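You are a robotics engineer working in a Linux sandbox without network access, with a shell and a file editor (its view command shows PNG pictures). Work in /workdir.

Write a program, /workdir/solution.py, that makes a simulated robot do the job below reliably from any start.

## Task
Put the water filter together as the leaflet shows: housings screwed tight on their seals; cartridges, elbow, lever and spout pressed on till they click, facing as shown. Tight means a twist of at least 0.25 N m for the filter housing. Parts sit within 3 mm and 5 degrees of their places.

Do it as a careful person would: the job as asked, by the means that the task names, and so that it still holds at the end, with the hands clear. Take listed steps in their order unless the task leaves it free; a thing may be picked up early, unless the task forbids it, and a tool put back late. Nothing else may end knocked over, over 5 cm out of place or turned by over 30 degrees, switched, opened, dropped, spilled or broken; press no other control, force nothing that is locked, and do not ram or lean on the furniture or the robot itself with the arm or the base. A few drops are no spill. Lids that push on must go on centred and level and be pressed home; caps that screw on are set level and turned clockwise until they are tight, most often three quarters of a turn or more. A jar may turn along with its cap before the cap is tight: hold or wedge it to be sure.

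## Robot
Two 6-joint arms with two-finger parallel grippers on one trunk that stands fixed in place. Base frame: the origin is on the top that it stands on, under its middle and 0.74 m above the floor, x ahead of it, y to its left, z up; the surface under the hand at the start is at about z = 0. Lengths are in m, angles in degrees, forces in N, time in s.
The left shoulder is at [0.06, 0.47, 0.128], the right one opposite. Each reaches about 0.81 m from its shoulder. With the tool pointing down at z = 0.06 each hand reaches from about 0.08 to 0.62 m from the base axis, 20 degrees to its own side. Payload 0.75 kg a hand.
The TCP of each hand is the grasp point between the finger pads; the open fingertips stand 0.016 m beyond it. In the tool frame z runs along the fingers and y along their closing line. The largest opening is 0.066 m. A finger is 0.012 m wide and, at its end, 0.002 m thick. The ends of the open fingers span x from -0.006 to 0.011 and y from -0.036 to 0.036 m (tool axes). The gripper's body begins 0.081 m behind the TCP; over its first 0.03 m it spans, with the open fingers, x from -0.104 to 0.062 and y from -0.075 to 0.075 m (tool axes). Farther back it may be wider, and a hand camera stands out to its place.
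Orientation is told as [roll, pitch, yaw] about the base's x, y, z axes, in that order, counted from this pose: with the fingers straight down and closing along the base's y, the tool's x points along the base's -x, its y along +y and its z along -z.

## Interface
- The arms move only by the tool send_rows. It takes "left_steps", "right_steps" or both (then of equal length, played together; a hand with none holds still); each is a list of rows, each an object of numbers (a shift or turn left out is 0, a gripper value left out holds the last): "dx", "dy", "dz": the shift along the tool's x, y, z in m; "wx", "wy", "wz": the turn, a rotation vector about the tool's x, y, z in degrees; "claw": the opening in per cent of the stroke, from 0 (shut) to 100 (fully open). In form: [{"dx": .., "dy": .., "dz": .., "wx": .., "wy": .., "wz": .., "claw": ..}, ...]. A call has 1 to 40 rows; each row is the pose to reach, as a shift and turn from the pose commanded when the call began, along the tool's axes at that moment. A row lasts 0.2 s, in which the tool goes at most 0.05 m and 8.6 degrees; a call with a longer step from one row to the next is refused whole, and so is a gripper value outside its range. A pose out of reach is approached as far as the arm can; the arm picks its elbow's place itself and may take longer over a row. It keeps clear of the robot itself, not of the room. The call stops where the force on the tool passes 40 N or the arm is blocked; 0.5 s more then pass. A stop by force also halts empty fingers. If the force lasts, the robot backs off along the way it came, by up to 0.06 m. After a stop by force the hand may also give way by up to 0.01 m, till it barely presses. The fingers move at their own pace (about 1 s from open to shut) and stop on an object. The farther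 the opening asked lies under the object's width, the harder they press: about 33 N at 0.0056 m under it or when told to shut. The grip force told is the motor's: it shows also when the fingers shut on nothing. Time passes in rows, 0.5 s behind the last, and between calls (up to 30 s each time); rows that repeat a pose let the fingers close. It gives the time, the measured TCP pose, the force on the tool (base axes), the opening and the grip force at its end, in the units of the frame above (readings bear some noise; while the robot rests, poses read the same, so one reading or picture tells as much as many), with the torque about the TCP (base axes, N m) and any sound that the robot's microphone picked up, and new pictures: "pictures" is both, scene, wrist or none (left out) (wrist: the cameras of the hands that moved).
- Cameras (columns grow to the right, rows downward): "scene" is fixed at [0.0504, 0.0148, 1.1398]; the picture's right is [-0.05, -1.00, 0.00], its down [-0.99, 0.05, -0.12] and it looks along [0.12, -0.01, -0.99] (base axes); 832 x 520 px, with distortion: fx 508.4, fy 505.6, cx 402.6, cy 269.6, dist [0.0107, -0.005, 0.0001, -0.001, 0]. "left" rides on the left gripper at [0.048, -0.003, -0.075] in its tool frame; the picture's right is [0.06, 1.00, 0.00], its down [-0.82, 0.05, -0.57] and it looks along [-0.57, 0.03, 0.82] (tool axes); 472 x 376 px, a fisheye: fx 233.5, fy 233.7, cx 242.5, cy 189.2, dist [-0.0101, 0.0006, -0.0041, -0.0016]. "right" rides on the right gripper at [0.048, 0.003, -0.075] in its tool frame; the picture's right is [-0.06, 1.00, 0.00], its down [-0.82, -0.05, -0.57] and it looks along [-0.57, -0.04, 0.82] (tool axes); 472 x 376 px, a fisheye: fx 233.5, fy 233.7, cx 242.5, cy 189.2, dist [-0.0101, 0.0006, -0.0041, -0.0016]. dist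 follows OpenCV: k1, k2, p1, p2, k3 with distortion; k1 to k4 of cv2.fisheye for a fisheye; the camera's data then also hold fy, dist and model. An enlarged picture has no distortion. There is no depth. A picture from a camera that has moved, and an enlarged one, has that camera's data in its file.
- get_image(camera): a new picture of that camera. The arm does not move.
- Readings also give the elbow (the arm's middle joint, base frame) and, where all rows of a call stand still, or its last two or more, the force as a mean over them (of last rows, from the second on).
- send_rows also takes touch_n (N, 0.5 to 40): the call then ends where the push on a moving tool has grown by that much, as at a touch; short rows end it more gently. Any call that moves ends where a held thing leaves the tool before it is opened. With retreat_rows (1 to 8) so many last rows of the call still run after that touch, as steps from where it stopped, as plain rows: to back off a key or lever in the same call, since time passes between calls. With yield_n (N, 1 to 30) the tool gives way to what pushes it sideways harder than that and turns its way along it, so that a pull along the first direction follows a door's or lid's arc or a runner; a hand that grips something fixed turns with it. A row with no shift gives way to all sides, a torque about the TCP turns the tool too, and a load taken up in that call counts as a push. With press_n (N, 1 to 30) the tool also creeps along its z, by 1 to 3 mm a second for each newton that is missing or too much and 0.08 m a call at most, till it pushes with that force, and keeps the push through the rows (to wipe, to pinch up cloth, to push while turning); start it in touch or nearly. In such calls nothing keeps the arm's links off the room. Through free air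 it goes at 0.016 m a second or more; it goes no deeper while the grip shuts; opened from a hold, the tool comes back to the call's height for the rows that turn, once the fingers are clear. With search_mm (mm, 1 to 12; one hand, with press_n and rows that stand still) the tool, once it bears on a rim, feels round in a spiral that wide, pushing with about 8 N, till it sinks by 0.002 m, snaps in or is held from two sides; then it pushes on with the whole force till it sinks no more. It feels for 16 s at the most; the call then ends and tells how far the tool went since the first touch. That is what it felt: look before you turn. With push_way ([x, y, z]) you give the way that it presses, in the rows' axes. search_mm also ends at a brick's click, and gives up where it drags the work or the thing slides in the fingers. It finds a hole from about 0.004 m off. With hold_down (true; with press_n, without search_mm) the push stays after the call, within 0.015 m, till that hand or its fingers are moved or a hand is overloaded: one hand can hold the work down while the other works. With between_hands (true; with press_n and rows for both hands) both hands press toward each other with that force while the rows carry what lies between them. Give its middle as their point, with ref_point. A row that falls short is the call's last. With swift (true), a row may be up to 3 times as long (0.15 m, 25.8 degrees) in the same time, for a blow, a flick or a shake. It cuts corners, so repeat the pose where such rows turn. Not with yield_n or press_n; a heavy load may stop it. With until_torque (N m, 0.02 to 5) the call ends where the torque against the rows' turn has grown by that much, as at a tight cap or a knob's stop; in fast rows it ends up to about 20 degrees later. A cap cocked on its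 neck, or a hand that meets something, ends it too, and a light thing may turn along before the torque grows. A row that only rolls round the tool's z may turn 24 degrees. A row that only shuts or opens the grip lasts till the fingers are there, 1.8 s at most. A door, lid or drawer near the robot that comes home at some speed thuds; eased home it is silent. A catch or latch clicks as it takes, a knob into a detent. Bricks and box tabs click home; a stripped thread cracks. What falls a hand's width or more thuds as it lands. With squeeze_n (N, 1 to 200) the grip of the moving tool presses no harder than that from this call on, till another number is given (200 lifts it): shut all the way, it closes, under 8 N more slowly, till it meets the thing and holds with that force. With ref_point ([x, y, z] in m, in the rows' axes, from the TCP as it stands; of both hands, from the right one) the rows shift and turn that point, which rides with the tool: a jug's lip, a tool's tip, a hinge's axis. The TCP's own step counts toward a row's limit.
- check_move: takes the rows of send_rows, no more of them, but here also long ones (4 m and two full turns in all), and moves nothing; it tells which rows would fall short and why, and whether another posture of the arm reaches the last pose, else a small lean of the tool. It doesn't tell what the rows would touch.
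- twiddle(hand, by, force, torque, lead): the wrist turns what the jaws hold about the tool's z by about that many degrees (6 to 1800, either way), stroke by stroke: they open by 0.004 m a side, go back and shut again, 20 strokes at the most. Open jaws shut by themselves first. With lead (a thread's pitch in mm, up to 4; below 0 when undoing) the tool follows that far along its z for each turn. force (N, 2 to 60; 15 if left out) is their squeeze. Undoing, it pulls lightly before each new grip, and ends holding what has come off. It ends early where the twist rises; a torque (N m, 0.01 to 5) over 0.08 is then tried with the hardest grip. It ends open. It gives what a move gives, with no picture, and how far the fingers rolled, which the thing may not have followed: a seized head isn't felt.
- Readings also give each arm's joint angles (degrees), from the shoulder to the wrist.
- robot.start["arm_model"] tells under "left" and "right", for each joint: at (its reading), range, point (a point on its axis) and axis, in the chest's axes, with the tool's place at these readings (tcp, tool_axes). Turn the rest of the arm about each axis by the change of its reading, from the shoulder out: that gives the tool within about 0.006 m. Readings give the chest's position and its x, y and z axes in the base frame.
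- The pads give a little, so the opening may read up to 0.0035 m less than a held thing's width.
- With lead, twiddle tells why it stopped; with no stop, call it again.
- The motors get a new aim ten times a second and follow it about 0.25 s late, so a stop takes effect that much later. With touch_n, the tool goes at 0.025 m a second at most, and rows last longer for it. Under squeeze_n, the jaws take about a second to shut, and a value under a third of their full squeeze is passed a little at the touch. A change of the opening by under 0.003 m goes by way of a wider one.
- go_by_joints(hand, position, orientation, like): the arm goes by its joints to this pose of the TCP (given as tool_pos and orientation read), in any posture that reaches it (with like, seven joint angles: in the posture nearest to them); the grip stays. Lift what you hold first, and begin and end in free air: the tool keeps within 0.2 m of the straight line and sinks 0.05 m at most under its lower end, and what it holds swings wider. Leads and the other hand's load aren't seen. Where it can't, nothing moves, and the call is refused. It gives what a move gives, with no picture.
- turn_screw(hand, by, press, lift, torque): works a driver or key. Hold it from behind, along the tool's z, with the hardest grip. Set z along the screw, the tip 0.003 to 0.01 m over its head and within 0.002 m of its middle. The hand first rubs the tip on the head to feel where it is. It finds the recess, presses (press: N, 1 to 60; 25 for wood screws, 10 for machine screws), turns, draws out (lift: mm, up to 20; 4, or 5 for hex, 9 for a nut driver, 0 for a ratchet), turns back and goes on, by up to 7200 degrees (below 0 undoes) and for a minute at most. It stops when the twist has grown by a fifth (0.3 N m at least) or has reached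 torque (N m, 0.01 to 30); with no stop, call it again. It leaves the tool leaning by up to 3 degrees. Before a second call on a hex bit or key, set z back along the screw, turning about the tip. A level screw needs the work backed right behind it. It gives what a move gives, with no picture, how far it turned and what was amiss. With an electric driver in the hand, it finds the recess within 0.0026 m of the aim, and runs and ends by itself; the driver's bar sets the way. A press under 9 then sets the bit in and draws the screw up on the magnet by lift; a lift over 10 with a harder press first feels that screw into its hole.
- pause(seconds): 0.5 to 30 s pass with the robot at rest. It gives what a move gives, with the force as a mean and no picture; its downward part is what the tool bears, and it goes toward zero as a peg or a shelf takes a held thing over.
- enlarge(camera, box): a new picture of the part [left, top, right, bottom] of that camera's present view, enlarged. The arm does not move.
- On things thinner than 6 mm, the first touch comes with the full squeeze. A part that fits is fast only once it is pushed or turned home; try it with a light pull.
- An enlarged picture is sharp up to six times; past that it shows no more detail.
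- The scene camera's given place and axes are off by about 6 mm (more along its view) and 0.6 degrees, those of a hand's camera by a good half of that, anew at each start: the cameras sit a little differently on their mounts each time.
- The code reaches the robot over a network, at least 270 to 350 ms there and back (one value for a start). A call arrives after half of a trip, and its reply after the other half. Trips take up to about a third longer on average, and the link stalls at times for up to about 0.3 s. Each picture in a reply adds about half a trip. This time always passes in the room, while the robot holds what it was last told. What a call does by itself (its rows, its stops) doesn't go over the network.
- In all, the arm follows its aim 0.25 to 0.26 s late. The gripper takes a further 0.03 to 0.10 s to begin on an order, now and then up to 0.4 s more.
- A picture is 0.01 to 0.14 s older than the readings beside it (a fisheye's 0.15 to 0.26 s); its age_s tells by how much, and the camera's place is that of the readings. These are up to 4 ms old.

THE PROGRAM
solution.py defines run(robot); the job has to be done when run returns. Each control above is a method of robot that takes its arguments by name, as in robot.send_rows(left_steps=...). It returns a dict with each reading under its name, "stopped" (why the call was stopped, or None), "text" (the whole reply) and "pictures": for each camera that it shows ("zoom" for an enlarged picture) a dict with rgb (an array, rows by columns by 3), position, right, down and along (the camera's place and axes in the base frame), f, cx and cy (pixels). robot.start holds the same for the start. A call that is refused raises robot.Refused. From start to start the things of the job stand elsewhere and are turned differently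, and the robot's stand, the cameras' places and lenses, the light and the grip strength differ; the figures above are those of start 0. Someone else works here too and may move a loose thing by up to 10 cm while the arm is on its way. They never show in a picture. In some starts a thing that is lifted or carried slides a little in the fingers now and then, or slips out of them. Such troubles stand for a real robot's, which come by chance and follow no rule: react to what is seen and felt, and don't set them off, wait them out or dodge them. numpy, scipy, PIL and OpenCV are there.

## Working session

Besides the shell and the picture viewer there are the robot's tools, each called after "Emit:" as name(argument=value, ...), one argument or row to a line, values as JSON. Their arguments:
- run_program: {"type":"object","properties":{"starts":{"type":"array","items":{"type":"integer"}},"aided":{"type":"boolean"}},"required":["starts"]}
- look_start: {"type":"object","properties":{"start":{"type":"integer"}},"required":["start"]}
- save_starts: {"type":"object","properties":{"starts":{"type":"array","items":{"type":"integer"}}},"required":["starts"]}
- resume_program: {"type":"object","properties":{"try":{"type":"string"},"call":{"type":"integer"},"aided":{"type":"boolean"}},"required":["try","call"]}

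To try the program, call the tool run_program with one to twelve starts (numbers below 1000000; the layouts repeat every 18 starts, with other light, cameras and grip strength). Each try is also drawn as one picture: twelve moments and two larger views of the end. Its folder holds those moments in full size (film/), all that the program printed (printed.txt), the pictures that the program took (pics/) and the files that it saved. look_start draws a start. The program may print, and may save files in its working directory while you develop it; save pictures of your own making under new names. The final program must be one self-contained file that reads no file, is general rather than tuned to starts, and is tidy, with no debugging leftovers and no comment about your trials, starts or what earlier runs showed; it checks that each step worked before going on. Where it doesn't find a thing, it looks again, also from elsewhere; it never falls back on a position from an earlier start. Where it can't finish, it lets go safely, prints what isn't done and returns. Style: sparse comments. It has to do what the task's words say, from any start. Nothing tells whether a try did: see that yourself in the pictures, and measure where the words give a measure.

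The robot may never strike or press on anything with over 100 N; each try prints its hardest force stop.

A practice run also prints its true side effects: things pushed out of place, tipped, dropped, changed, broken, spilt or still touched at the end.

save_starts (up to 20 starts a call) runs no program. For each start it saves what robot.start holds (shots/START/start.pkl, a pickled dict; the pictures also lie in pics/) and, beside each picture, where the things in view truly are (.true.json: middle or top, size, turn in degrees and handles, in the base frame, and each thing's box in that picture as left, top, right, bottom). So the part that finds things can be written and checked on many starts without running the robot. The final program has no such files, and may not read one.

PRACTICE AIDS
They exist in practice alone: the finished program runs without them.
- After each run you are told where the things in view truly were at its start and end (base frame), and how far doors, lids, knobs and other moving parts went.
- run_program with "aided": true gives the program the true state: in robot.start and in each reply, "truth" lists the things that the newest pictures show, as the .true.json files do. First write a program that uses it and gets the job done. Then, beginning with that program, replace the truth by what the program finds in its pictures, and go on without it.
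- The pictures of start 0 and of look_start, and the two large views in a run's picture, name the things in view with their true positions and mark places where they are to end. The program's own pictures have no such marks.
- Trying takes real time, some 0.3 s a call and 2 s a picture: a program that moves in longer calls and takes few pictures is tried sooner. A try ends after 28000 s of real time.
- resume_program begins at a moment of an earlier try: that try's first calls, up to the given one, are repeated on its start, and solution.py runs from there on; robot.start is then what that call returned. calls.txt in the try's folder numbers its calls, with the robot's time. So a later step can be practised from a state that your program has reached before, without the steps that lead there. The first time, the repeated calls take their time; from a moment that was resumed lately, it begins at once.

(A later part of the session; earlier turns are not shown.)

View /workdir/tmp/m1.png

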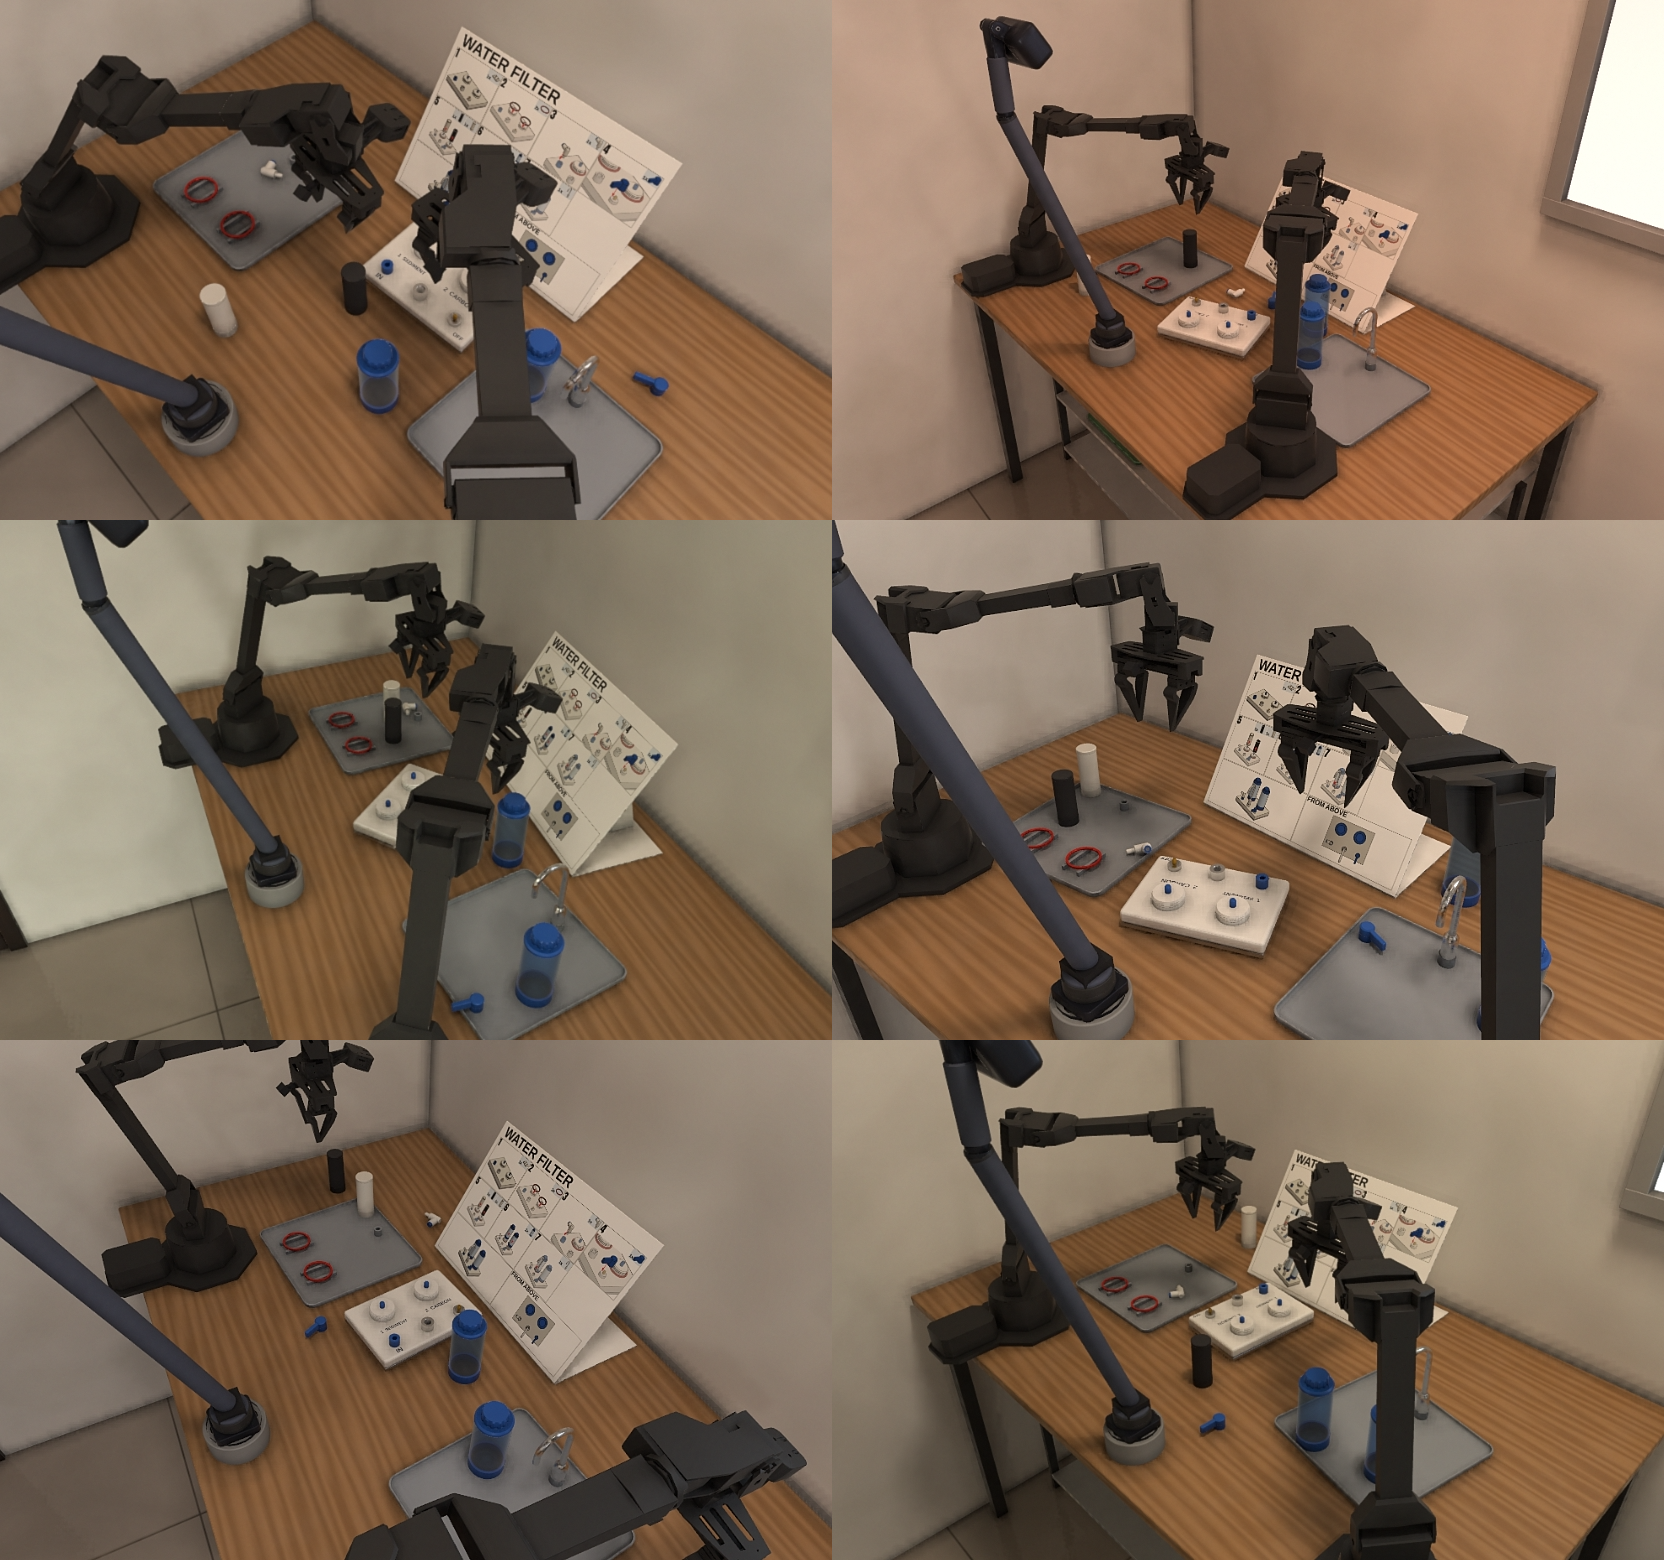

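View /workdir/tmp/m2.png

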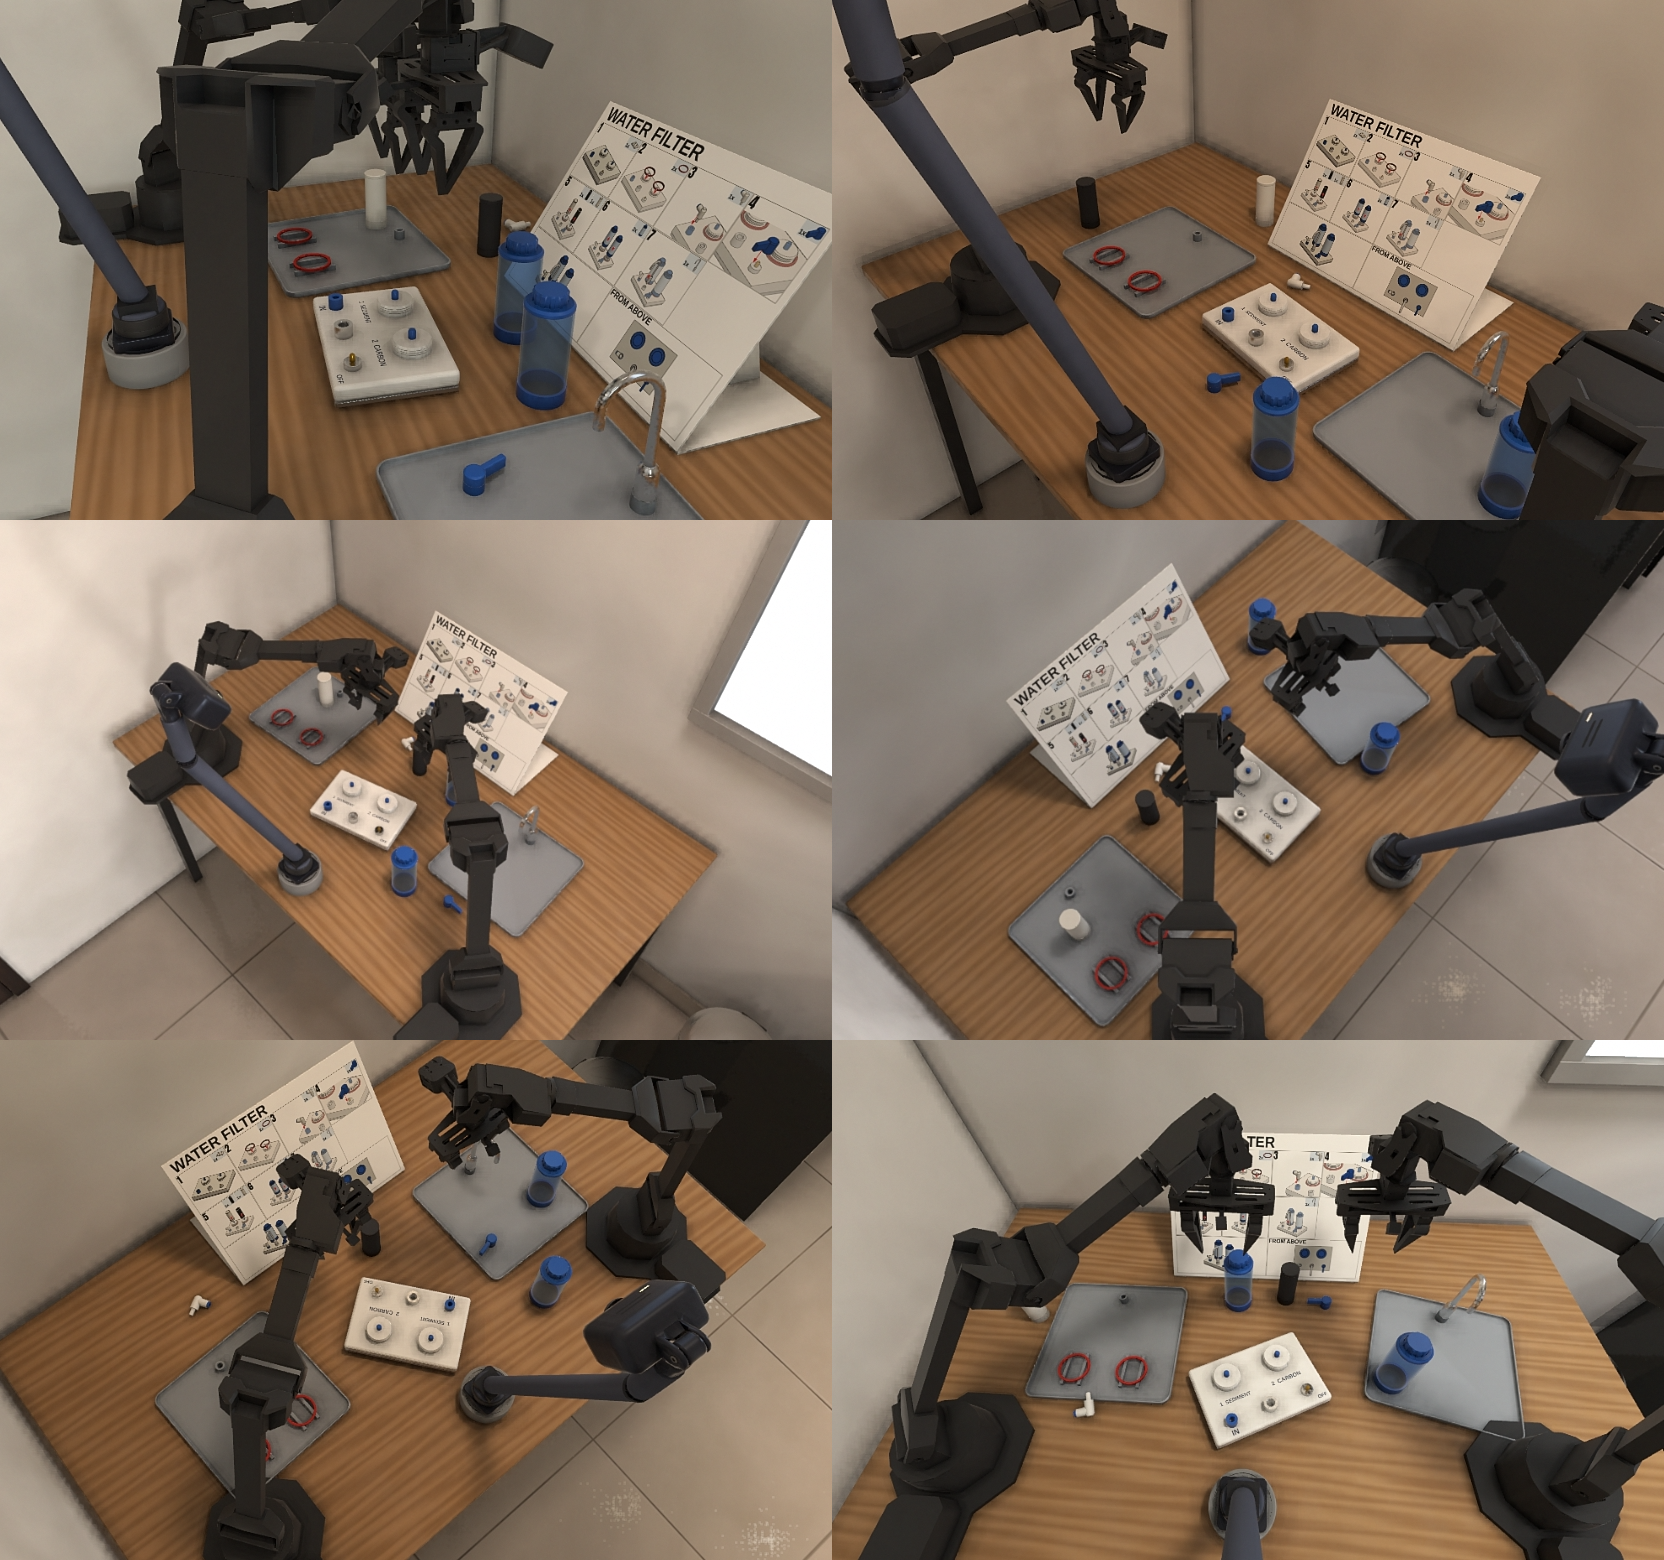

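```bash
cd /workdir; cat > solution.py <<'EOF'
import numpy as np, cv2
def run(robot):
    def z(name, box, cam='scene'):
        r = robot.enlarge(camera=cam, box=box)
        p = r['pictures']['zoom']
        print(name, {k: (v if k != 'rgb' else v.shape) for k, v in p.items()}, r['t'] if 't' in r else None)
        cv2.imwrite(name + '.png', p['rgb'][..., ::-1])
        return r
    r = z('all', [430, 90, 720, 360])
    print(r['text'])
    z('a', [470, 100, 610, 210])
    z('b', [580, 140, 720, 260])
    z('c', [430, 170, 600, 290])
    z('d', [530, 240, 670, 350])
    z('base', [365, 275, 535, 395])
    z('elbow', [445, 265, 490, 300])
    z('lever', [365, 360, 420, 400])
    z('hous', [400, 370, 490, 485])
    z('spout', [620, 325, 700, 425])
    z('seal', [250, 235, 345, 305])
EOF
```

```text
(no output)
```

Emit:
run_program(
  starts=[13],
  aided=true,
)

```text
start 13: the program ran to its end; ended at 6 s after 11 calls; force stops 0; side effects: none; picture: runs/002_start13/film.png
truly, at the start (base frame, m): water filter foot middle [0.335, 0.051, 0.03], turned -95.0 degrees; filter seal middle [0.27, 0.43, 0.015], turned 90.0 degrees; filter seal middle [0.27, 0.32, 0.015], turned 90.0 degrees; inlet elbow middle [0.482, 0.138, 0.008], turned -154.0 degrees; flow lever middle [0.206, 0.039, 0.012], turned 61.0 degrees; sediment cartridge middle [0.59, 0.338, 0.05], turned 112.0 degrees; carbon cartridge middle [0.319, 0.57, 0.05], turned -108.0 degrees; filter housing middle [0.329, -0.352, 0.076], turned -153.0 degrees; filter housing middle [0.156, -0.113, 0.072], turned 64.0 degrees; filter spout middle [0.421, -0.255, 0.088], turned -93.0 degrees; grey cartridge tray middle [0.345, 0.375, 0.01], turned -90.0 degrees; grey housing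 tray middle [0.357, -0.252, 0.01], turned -93.0 degrees
truly, at the end (base frame, m): water filter foot middle [0.335, 0.051, 0.03], turned -95.0 degrees; filter seal middle [0.27, 0.43, 0.015], turned 90.0 degrees; filter seal middle [0.27, 0.32, 0.015], turned 90.0 degrees; inlet elbow middle [0.482, 0.138, 0.008], turned -154.0 degrees; flow lever middle [0.206, 0.039, 0.012], turned 61.0 degrees; sediment cartridge middle [0.59, 0.338, 0.05], turned 112.0 degrees; carbon cartridge middle [0.319, 0.57, 0.05], turned -108.0 degrees; filter housing middle [0.329, -0.352, 0.076], turned -153.0 degrees; filter housing middle [0.156, -0.113, 0.072], turned 64.0 degrees; filter spout middle [0.421, -0.255, 0.088], turned -93.0 degrees; grey cartridge tray middle [0.345, 0.375, 0.01], turned -90.0 degrees; grey housing tray middle [0.357, -0.252, 0.01], turned -93.0 degrees
'cx': -228.3, 'cy': 799.0, 'age_s': 0.08, 'rgb': (518, 832, 3)} None
b {'position': array([-0.3055, -0.5253,  0.7518]), 'right': array([ 0.7306, -0.6828,  0.    ]), 'down': array([-0.3943, -0.4219, -0.8164]), 'along': array([ 0.5574,  0.5965, -0.5775]), 'f': 3038.9, 'cx': -647.1, 'cy': 559.9, 'age_s': 0.043, 'rgb': (518, 832, 3)} None
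c {'position': array([-0.3055, -0.5253,  0.7518]), 'right': array([ 0.7306, -0.6828,  0.    ]), 'down': array([-0.3943, -0.4219, -0.8164]), 'along': array([ 0.5574,  0.5965, -0.5775]), 'f': 3036.7, 'cx': -66.9, 'cy': 430.1, 'age_s': 0.081, 'rgb': (518, 832, 3)} None
d {'position': array([-0.3055, -0.5253,  0.7518]), 'right': array([ 0.7306, -0.6828,  0.    ]), 'down': array([-0.3943, -0.4219, -0.8164]), 'along': array([ 0.5574,  0.5965, -0.5775]), 'f': 3314.2, 'cx': -509.4, 'cy': 139.3, 'age_s': 0.1, 'rgb': (518, 832, 3)} None
base {'position': array([-0.3055, -0.5253,  0.7518]), 'right': array([ 0.7306, -0.6828,  0.    ]), 'down': array([-0.3943, -0.4219, -0.8164]), 'along': array([ 0.5574,  0.5965, -0.5775]), 'f': 3036.7, 'cx': 212.2, 'cy': -23.2, 'age_s': 0.092, 'rgb': (518, 832, 3)} None
elbow {'position': array([-0.3055, -0.5253,  0.7518]), 'right': array([ 0.7306, -0.6828,  0.    ]), 'down': array([-0.3943, -0.4219, -0.8164]), 'along': array([ 0.5574,  0.5965, -0.5775]), 'f': 10410.6, 'cx': -540.3, 'cy': 68.1, 'age_s': 0.054, 'rgb': (518, 832, 3)} None
lever {'position': array([-0.3055, -0.5253,  0.7518]), 'right': array([ 0.7306, -0.6828,  0.    ]), 'down': array([-0.3943, -0.4219, -0.8164]), 'along': array([ 0.5574,  0.5965, -0.5775]), 'f': 9122.9, 'cx': 545.7, 'cy': -1172.7, 'age_s': 0.087, 'rgb': (518, 832, 3)} None
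hous {'position': array([-0.3055, -0.5253,  0.7518]), 'right': array([ 0.7306, -0.6828,  0.    ]), 'down': array([-0.3943, -0.4219, -0.8164]), 'along': array([ 0.5574,  0.5965, -0.5775]), 'f': 3174.1, 'cx': 225.5, 'cy': -453.1, 'age_s': 0.083, 'rgb': (518, 832, 3)} None
spout {'position': array([-0.3055, -0.5253,  0.7518]), 'right': array([ 0.7306, -0.6828,  0.    ]), 'down': array([-0.3943, -0.4219, -0.8164]), 'along': array([ 0.5574,  0.5965, -0.5775]), 'f': 3647.6, 'cx': -911.6, 'cy': -287.3, 'age_s': 0.055, 'rgb': (518, 832, 3)} None
seal {'position': array([-0.3055, -0.5253,  0.7518]), 'right': array([ 0.7306, -0.6828,  0.    ]), 'down': array([-0.3943, -0.4219, -0.8164]), 'along': array([ 0.5574,  0.5965, -0.5775]), 'f': 5205.3, 'cx': 1189.2, 'cy': 256.0, 'age_s': 0.073, 'rgb': (518, 832, 3)} None
```

```bash
cd /workdir; ls -R runs/002_start13; cat runs/002_start13/calls.txt; head -c 1500 runs/002_start13/printed.txt; cd runs/002_start13; D=$(dirname $(find . -name a.png)); cd $D; python3 -c "
import cv2, numpy as np
r=lambda n: cv2.imread(n+'.png')
cv2.imwrite('/workdir/tmp/a.png',np.vstack([np.hstack([r('a'),r('b')]),np.hstack([r('c'),r('d')])]))
cv2.imwrite('/workdir/tmp/b.png',np.vstack([np.hstack([r('base'),r('elbow')]),np.hstack([r('lever'),r('hous')]),np.hstack([r('spout'),r('seal')])]))
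"
```

```text
runs/002_start13:
a.png
all.png
b.png
base.png
c.png
calls.txt
d.png
elbow.png
film
film.png
hous.png
lever.png
pics
printed.txt
seal.png
solution.py
spout.png

runs/002_start13/film:
00_0s.png
01_0s.png
02_0s.png
03_6s.png
04_6s.png
05_6s.png
06_6s.png
07_6s.png
08_6s.png
09_6s.png
10_6s.png
11_6s.png

runs/002_start13/pics:
000_left.json
000_left.png
000_right.json
000_right.png
000_scene.json
000_scene.png
001_zoom.json
001_zoom.png
002_zoom.json
002_zoom.png
003_zoom.json
003_zoom.png
004_zoom.json
004_zoom.png
005_zoom.json
005_zoom.png
006_zoom.json
006_zoom.png
007_zoom.json
007_zoom.png
008_zoom.json
008_zoom.png
009_zoom.json
009_zoom.png
010_zoom.json
010_zoom.png
012_zoom.json
012_zoom.png
1 0.2 s enlarge
2 0.8 s enlarge
3 1.3 s enlarge
4 1.9 s enlarge
5 2.5 s enlarge
6 3.0 s enlarge
7 3.6 s enlarge
8 4.2 s enlarge
9 4.9 s enlarge
10 5.5 s enlarge
11 6.0 s enlarge
all {'position': array([-0.3055, -0.5253,  0.7518]), 'right': array([ 0.7306, -0.6828,  0.    ]), 'down': array([-0.3943, -0.4219, -0.8164]), 'along': array([ 0.5574,  0.5965, -0.5775]), 'f': 1350.6, 'cx': 86.7, 'cy': 344.7, 'age_s': 0.062, 'rgb': (518, 832, 3)} None
1.91 times; it has an f, cx and cy of its own
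a {'position': array([-0.3055, -0.5253,  0.7518]), 'right': array([ 0.7306, -0.6828,  0.    ]), 'down': array([-0.3943, -0.4219, -0.8164]), 'along': array([ 0.5574,  0.5965, -0.5775]), 'f': 3314.2, 'cx': -228.3, 'cy': 799.0, 'age_s': 0.08, 'rgb': (518, 832, 3)} None
b {'position': array([-0.3055, -0.5253,  0.7518]), 'right': array([ 0.7306, -0.6828,  0.    ]), 'down': array([-0.3943, -0.4219, -0.8164]), 'along': array([ 0.5574,  0.5965, -0.5775]), 'f': 3038.9, 'cx': -647.1, 'cy': 559.9, 'age_s': 0.043, 'rgb': (518, 832, 3)} None
c {'position': array([-0.3055, -0.5253,  0.7518]), 'right': array([ 0.7306, -0.6828,  0.    ]), 'down': array([-0.3943, -0.4219, -0.8164]), 'along': array([ 0.5574,  0.5965, -0.5775]), 'f': 3036.7, 'cx': -66.9, 'cy': 430.1, 'age_s': 0.081, 'rgb': (518, 832, 3)} None
d {'position': array([-0.3055, -0.5253,  0.7518]), 'right': array([ 0.7306, -0.6828,  0.    ]), 'down': array([-0.3943, -0.4219, -0.8164]), 'along': array([ 0.5574,  0.5965, -0.5775]), 'f': 3314.2, 'cx': -509.4, 'cy': 139.3, 'age_s': 0.1, 'rgb': (518, 832, 3)} None
base {'position': array([-0.3055, -0.5253,  0.7518]), 'right': array([ 0.7306, -0.6828,  0.    ]), 'down': array([-0.3
```

View /workdir/tmp/a.png

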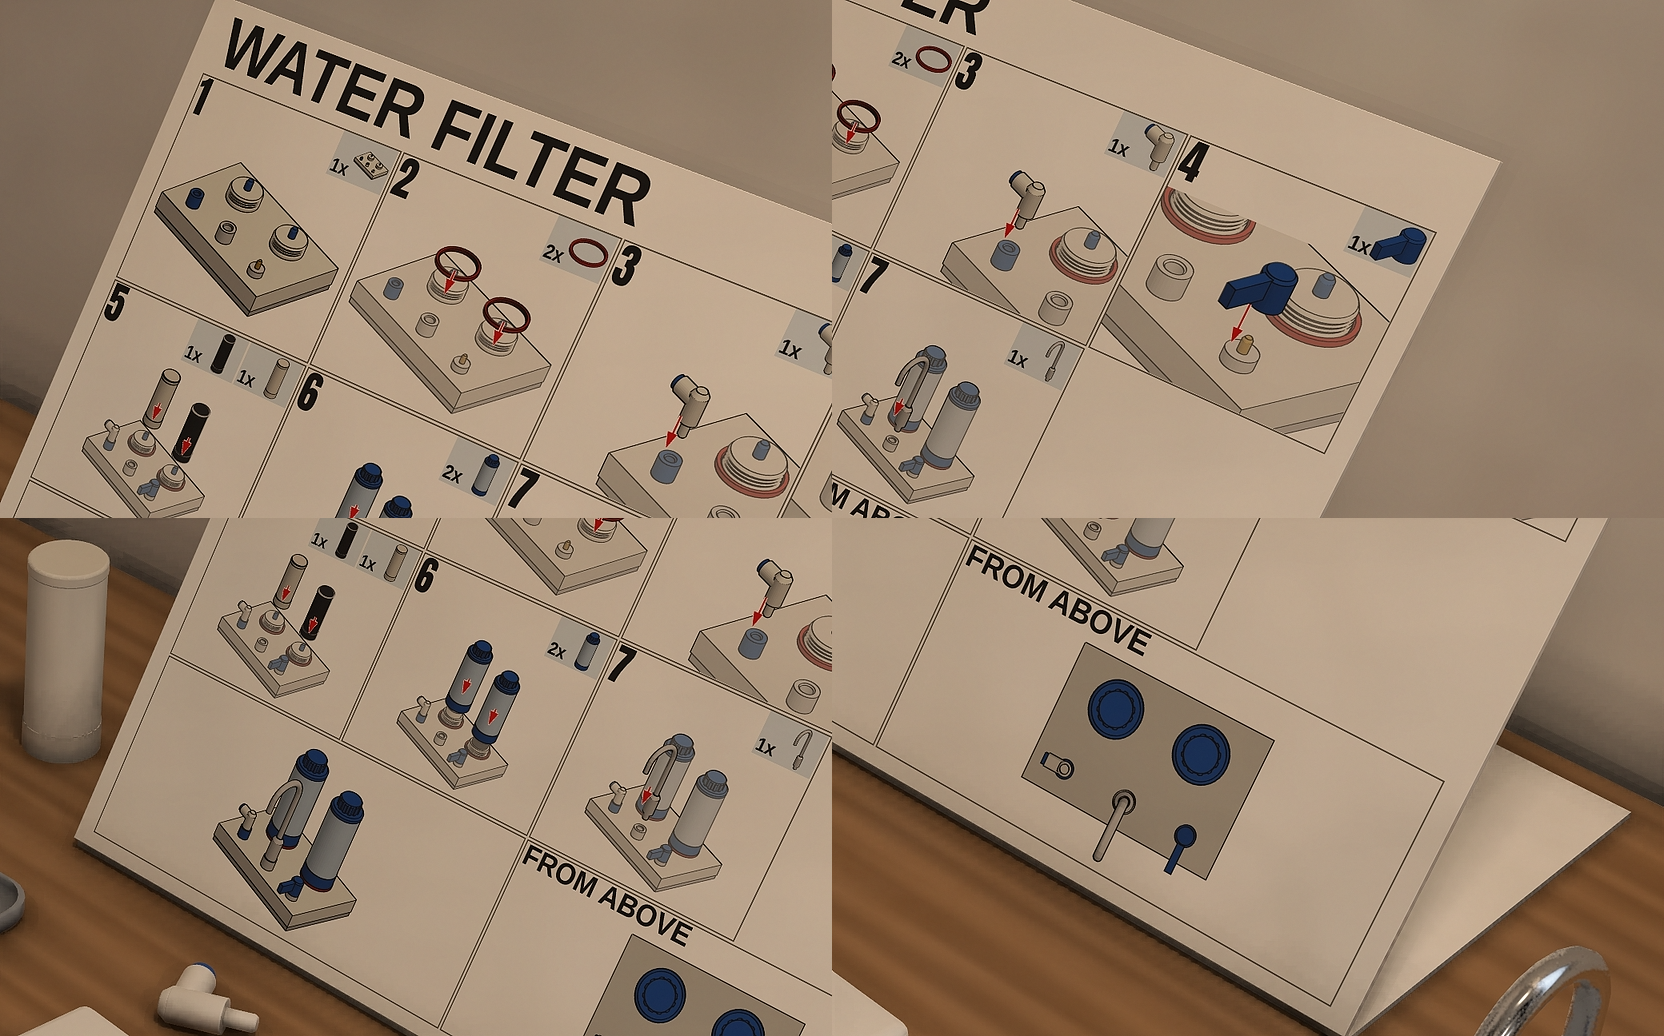

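View /workdir/tmp/b.png

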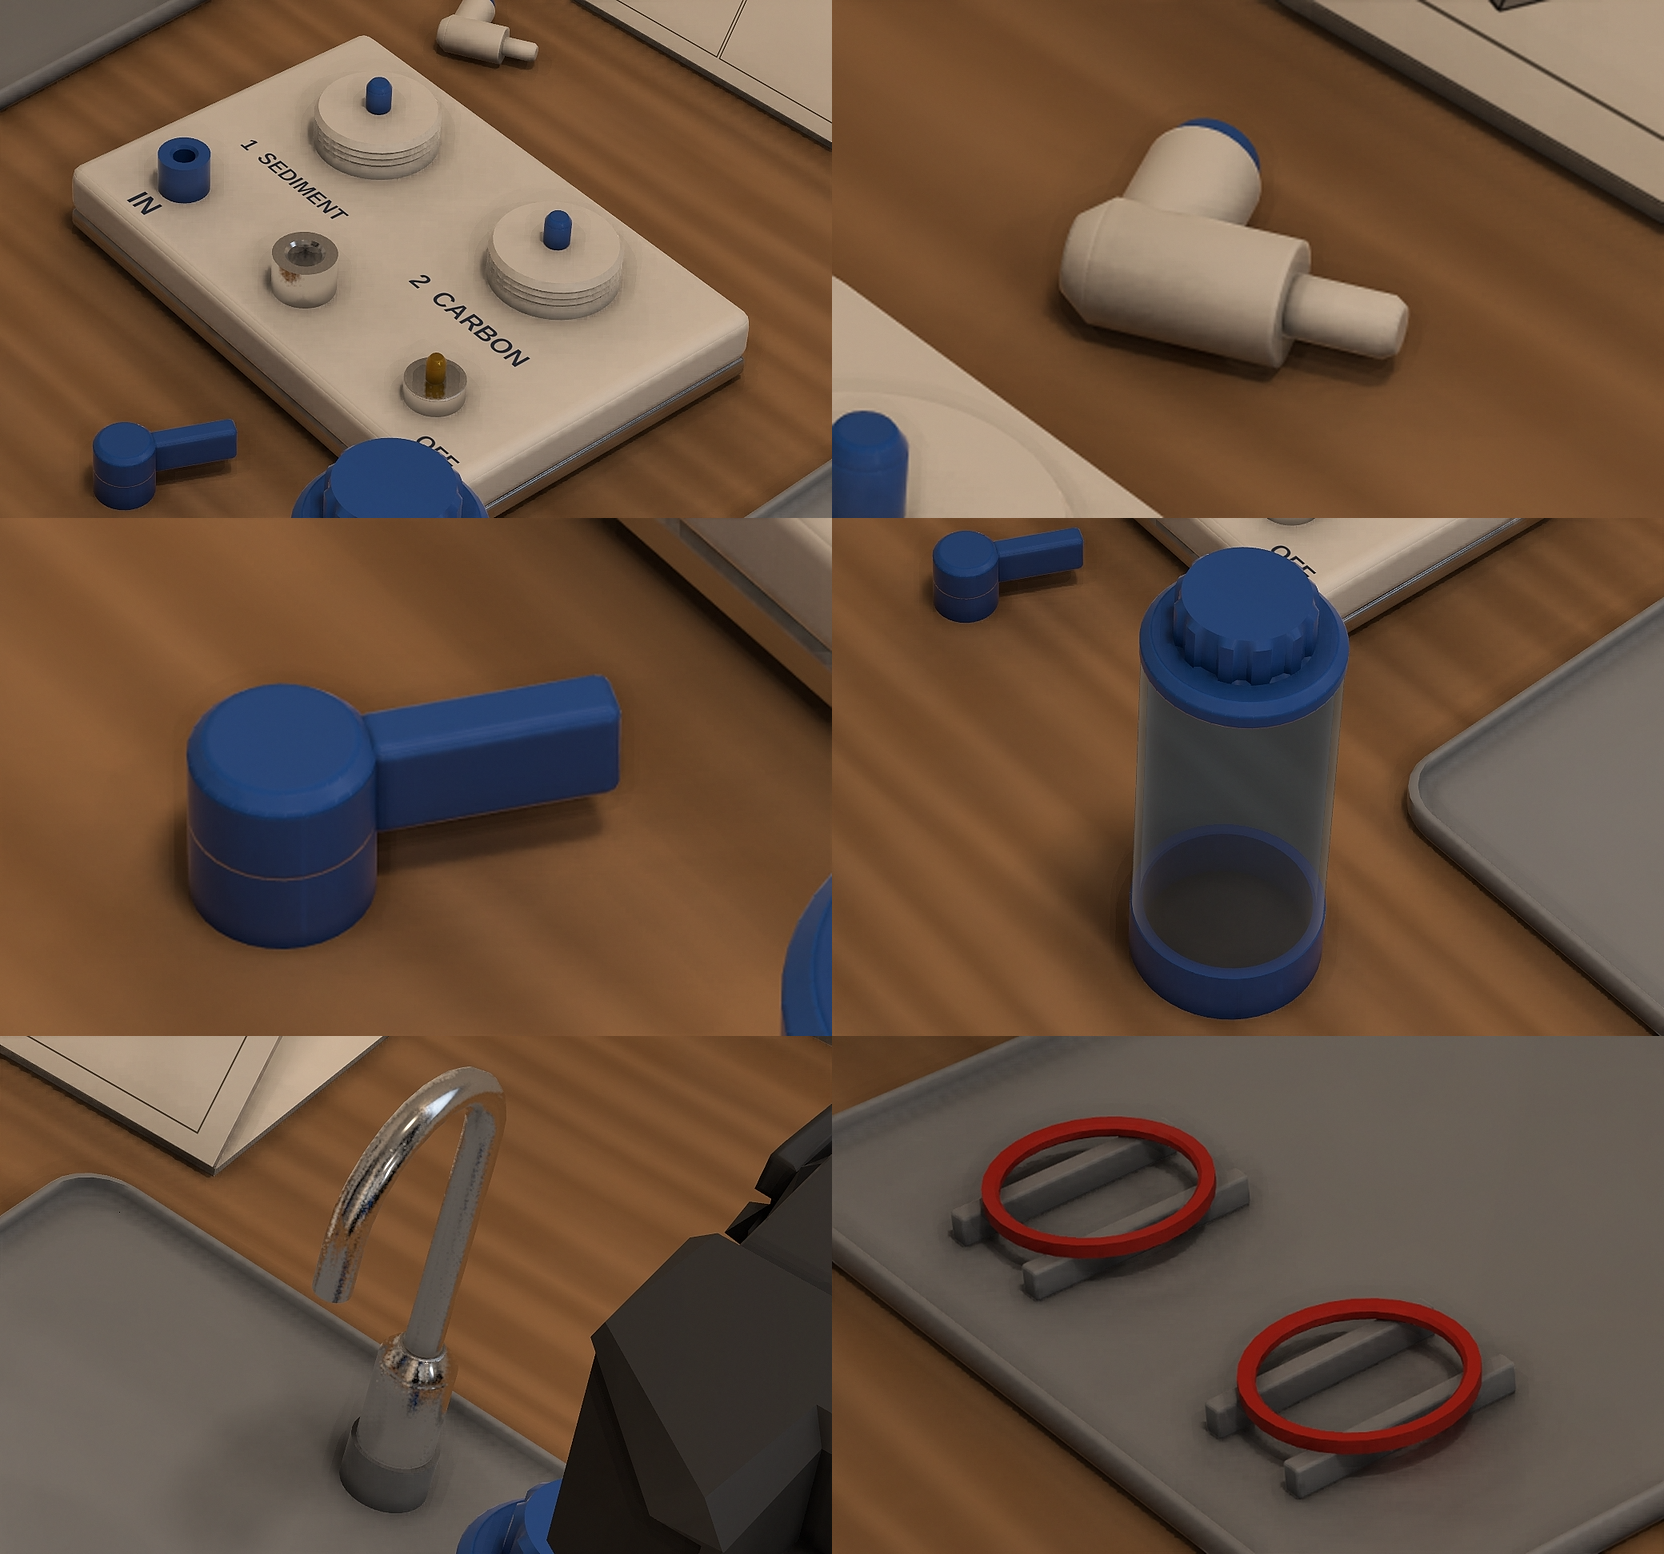

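View /workdir/runs/002_start13/film.png

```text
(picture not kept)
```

Emit:
save_starts(
  starts=[18,19,31,36],
)

```text
shots/18: start.pkl, pics/000_scene.true.json, pics/000_right.true.json, pics/000_left.true.json
shots/19: start.pkl, pics/000_scene.true.json, pics/000_right.true.json, pics/000_left.true.json
shots/31: start.pkl, pics/000_scene.true.json, pics/000_right.true.json, pics/000_left.true.json
shots/36: start.pkl, pics/000_scene.true.json, pics/000_right.true.json, pics/000_left.true.json
```

```bash
cd /workdir; mkdir -p src
cat > src/kin.py <<'EOF'
import numpy as np
from scipy.spatial.transform import Rotation
SH = {'left': np.array([0.06, 0.47, 0.128]), 'right': np.array([0.06, -0.47, 0.128])}
R0 = np.diag([-1.0, 1, -1])
def rot(v):
    return Rotation.from_rotvec(v).as_matrix()
def rotvec(R):
    return Rotation.from_matrix(R).as_rotvec()
def rx(d): return rot([np.radians(d), 0, 0])
def ry(d): return rot([0, np.radians(d), 0])
def rz(d): return rot([0, 0, np.radians(d)])
def pose(R, p):
    T = np.eye(4); T[:3, :3] = R; T[:3, 3] = p
    return T
def inv(T):
    return pose(T[:3, :3].T, -T[:3, :3].T @ T[:3, 3])
def from_rpy(o):
    return Rotation.from_euler('xyz', o, degrees=True).as_matrix() @ R0
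def to_rpy(R):
    return Rotation.from_matrix(R @ R0.T).as_euler('xyz', degrees=True)
def read_pose(r, h):
    return pose(from_rpy(r[h + '_orientation']), r[h + '_tool_pos'])
def tool(p, yaw, lean=0, roll=0):
    return pose(rz(yaw) @ ry(-lean) @ R0 @ rz(roll), p)
EOF
cat > src/exp1.py <<'EOF'
import pickle, time, os, cv2
LOG = []
def rec(tag, r, **kw):
    d = {k: v for k, v in r.items() if k not in ('pictures',)}
    d['pics'] = {}
    for c, p in (r.get('pictures') or {}).items():
        n = 'p%03d_%s.png' % (len(LOG), c)
        cv2.imwrite(n, p['rgb'][..., ::-1])
        d['pics'][c] = dict({k: v for k, v in p.items() if k != 'rgb'}, file=n)
    d['tag'] = tag; d['wall'] = time.time(); d.update(kw)
    LOG.append(d)
    pickle.dump(LOG, open('log.pkl', 'wb'))
    return r
def rows(A, B, hold=0, step=0.03, turn=7, **kw):
    D = inv(A) @ B
    w = np.degrees(rotvec(D[:3, :3])); p = D[:3, 3]
    n = int(max(1, np.ceil(np.linalg.norm(p) / step), np.ceil(np.linalg.norm(w) / turn)))
    out = []
    for i in list(range(1, n + 1)) + [n] * hold:
        out.append(dict(zip(('dx', 'dy', 'dz', 'wx', 'wy', 'wz'), map(float, np.r_[p, w] * i / n)), **kw))
    return out
def run(robot):
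    print(os.getcwd(), os.cpu_count(), time.ctime())
    rec('start', robot.start)
    th = {t['name']: t for t in robot.start['truth']} if isinstance(robot.start['truth'], list) else None
    print(robot.start['truth'] if th is None else '')
    b = np.array(th['water filter foot']['centre'])
    for h, o in (('left', 'right'), ('right', 'left')):
        s = SH[o]
        sg = 1 if o == 'left' else -1
        P = tool([0.3, sg * 0.47, 0.3], 0)
        r = rec('park', robot.go_by_joints(hand=o, position=list(P[:3, 3]), orientation=list(to_rpy(P[:3, :3]))), cmd=P, hand=o)
        print(r['text'])
        d = b - SH[h]; az = np.degrees(np.arctan2(d[1], d[0])); u = d / np.linalg.norm(d[:2]); u[2] = 0
        first = True
        for back, z, dyaw, lean, roll in [(0.1, 0.22, 0, 0, 0), (0.1, 0.22, 0, 0, 60), (0.1, 0.22, 0, 0, -60), (0.15, 0.25, 0, 0, 0), (0.15, 0.25, 0, -20, 0), (0.08, 0.22, 0, 10, 0), (0.1, 0.22, 30, 15, 0), (0.1, 0.22, 0, 0, 0)]:
            p = b - u * back; p[2] = z
            T = tool(p, az + dyaw, lean, roll)
            if first:
                r = robot.go_by_joints(hand=h, position=list(T[:3, 3]), orientation=list(to_rpy(T[:3, :3])))
                first = False
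            else:
                r = robot.send_rows(**{h + '_steps': rows(C, T, 2)})
            C = T
            rec('move', r, cmd=T, hand=h)
            M = read_pose(r, h)
            print(h, r['t'], r['stopped'], np.round((M[:3, 3] - T[:3, 3]) * 1000, 1), np.round(np.degrees(rotvec(M[:3, :3] @ T[:3, :3].T)), 1), r[h + '_joint angles'], r[h + '_wrist_force'], r[h + '_wrist_torque'])
            t0 = time.time()
            rec('pic', robot.get_image(camera=h), hand=h)
            t1 = time.time()
            rec('zoom', robot.enlarge(camera=h, box=[110, 0, 360, 200]), hand=h)
            print('   wall', round(t1 - t0, 2), round(time.time() - t1, 2))
        # small steps
        for d in [(1, 0, 0)] * 5 + [(-1, 0, 0)] * 8 + [(0, 1, 0)] * 5 + [(0, -1, 0)] * 8 + [(0, 0, 1)] * 5 + [(0, 0, -1)] * 8:
            T = C @ pose(np.eye(3), np.array(d) * 0.002)
            t0 = time.time()
            r = rec('step', robot.send_rows(**{h + '_steps': rows(C, T, 1)}), cmd=T, hand=h)
            C = T
            M2 = read_pose(r, h)
            print(h, r['t'], d, np.round((inv(M) @ M2)[:3, 3] * 1000, 1), r[h + '_joint angles'], r[h + '_wrist_force'], round(time.time() - t0, 2))
            M = M2
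    print(r['text'], time.ctime())
EOF
cat src/kin.py src/exp1.py > solution.py
```

```text
(no output)
```

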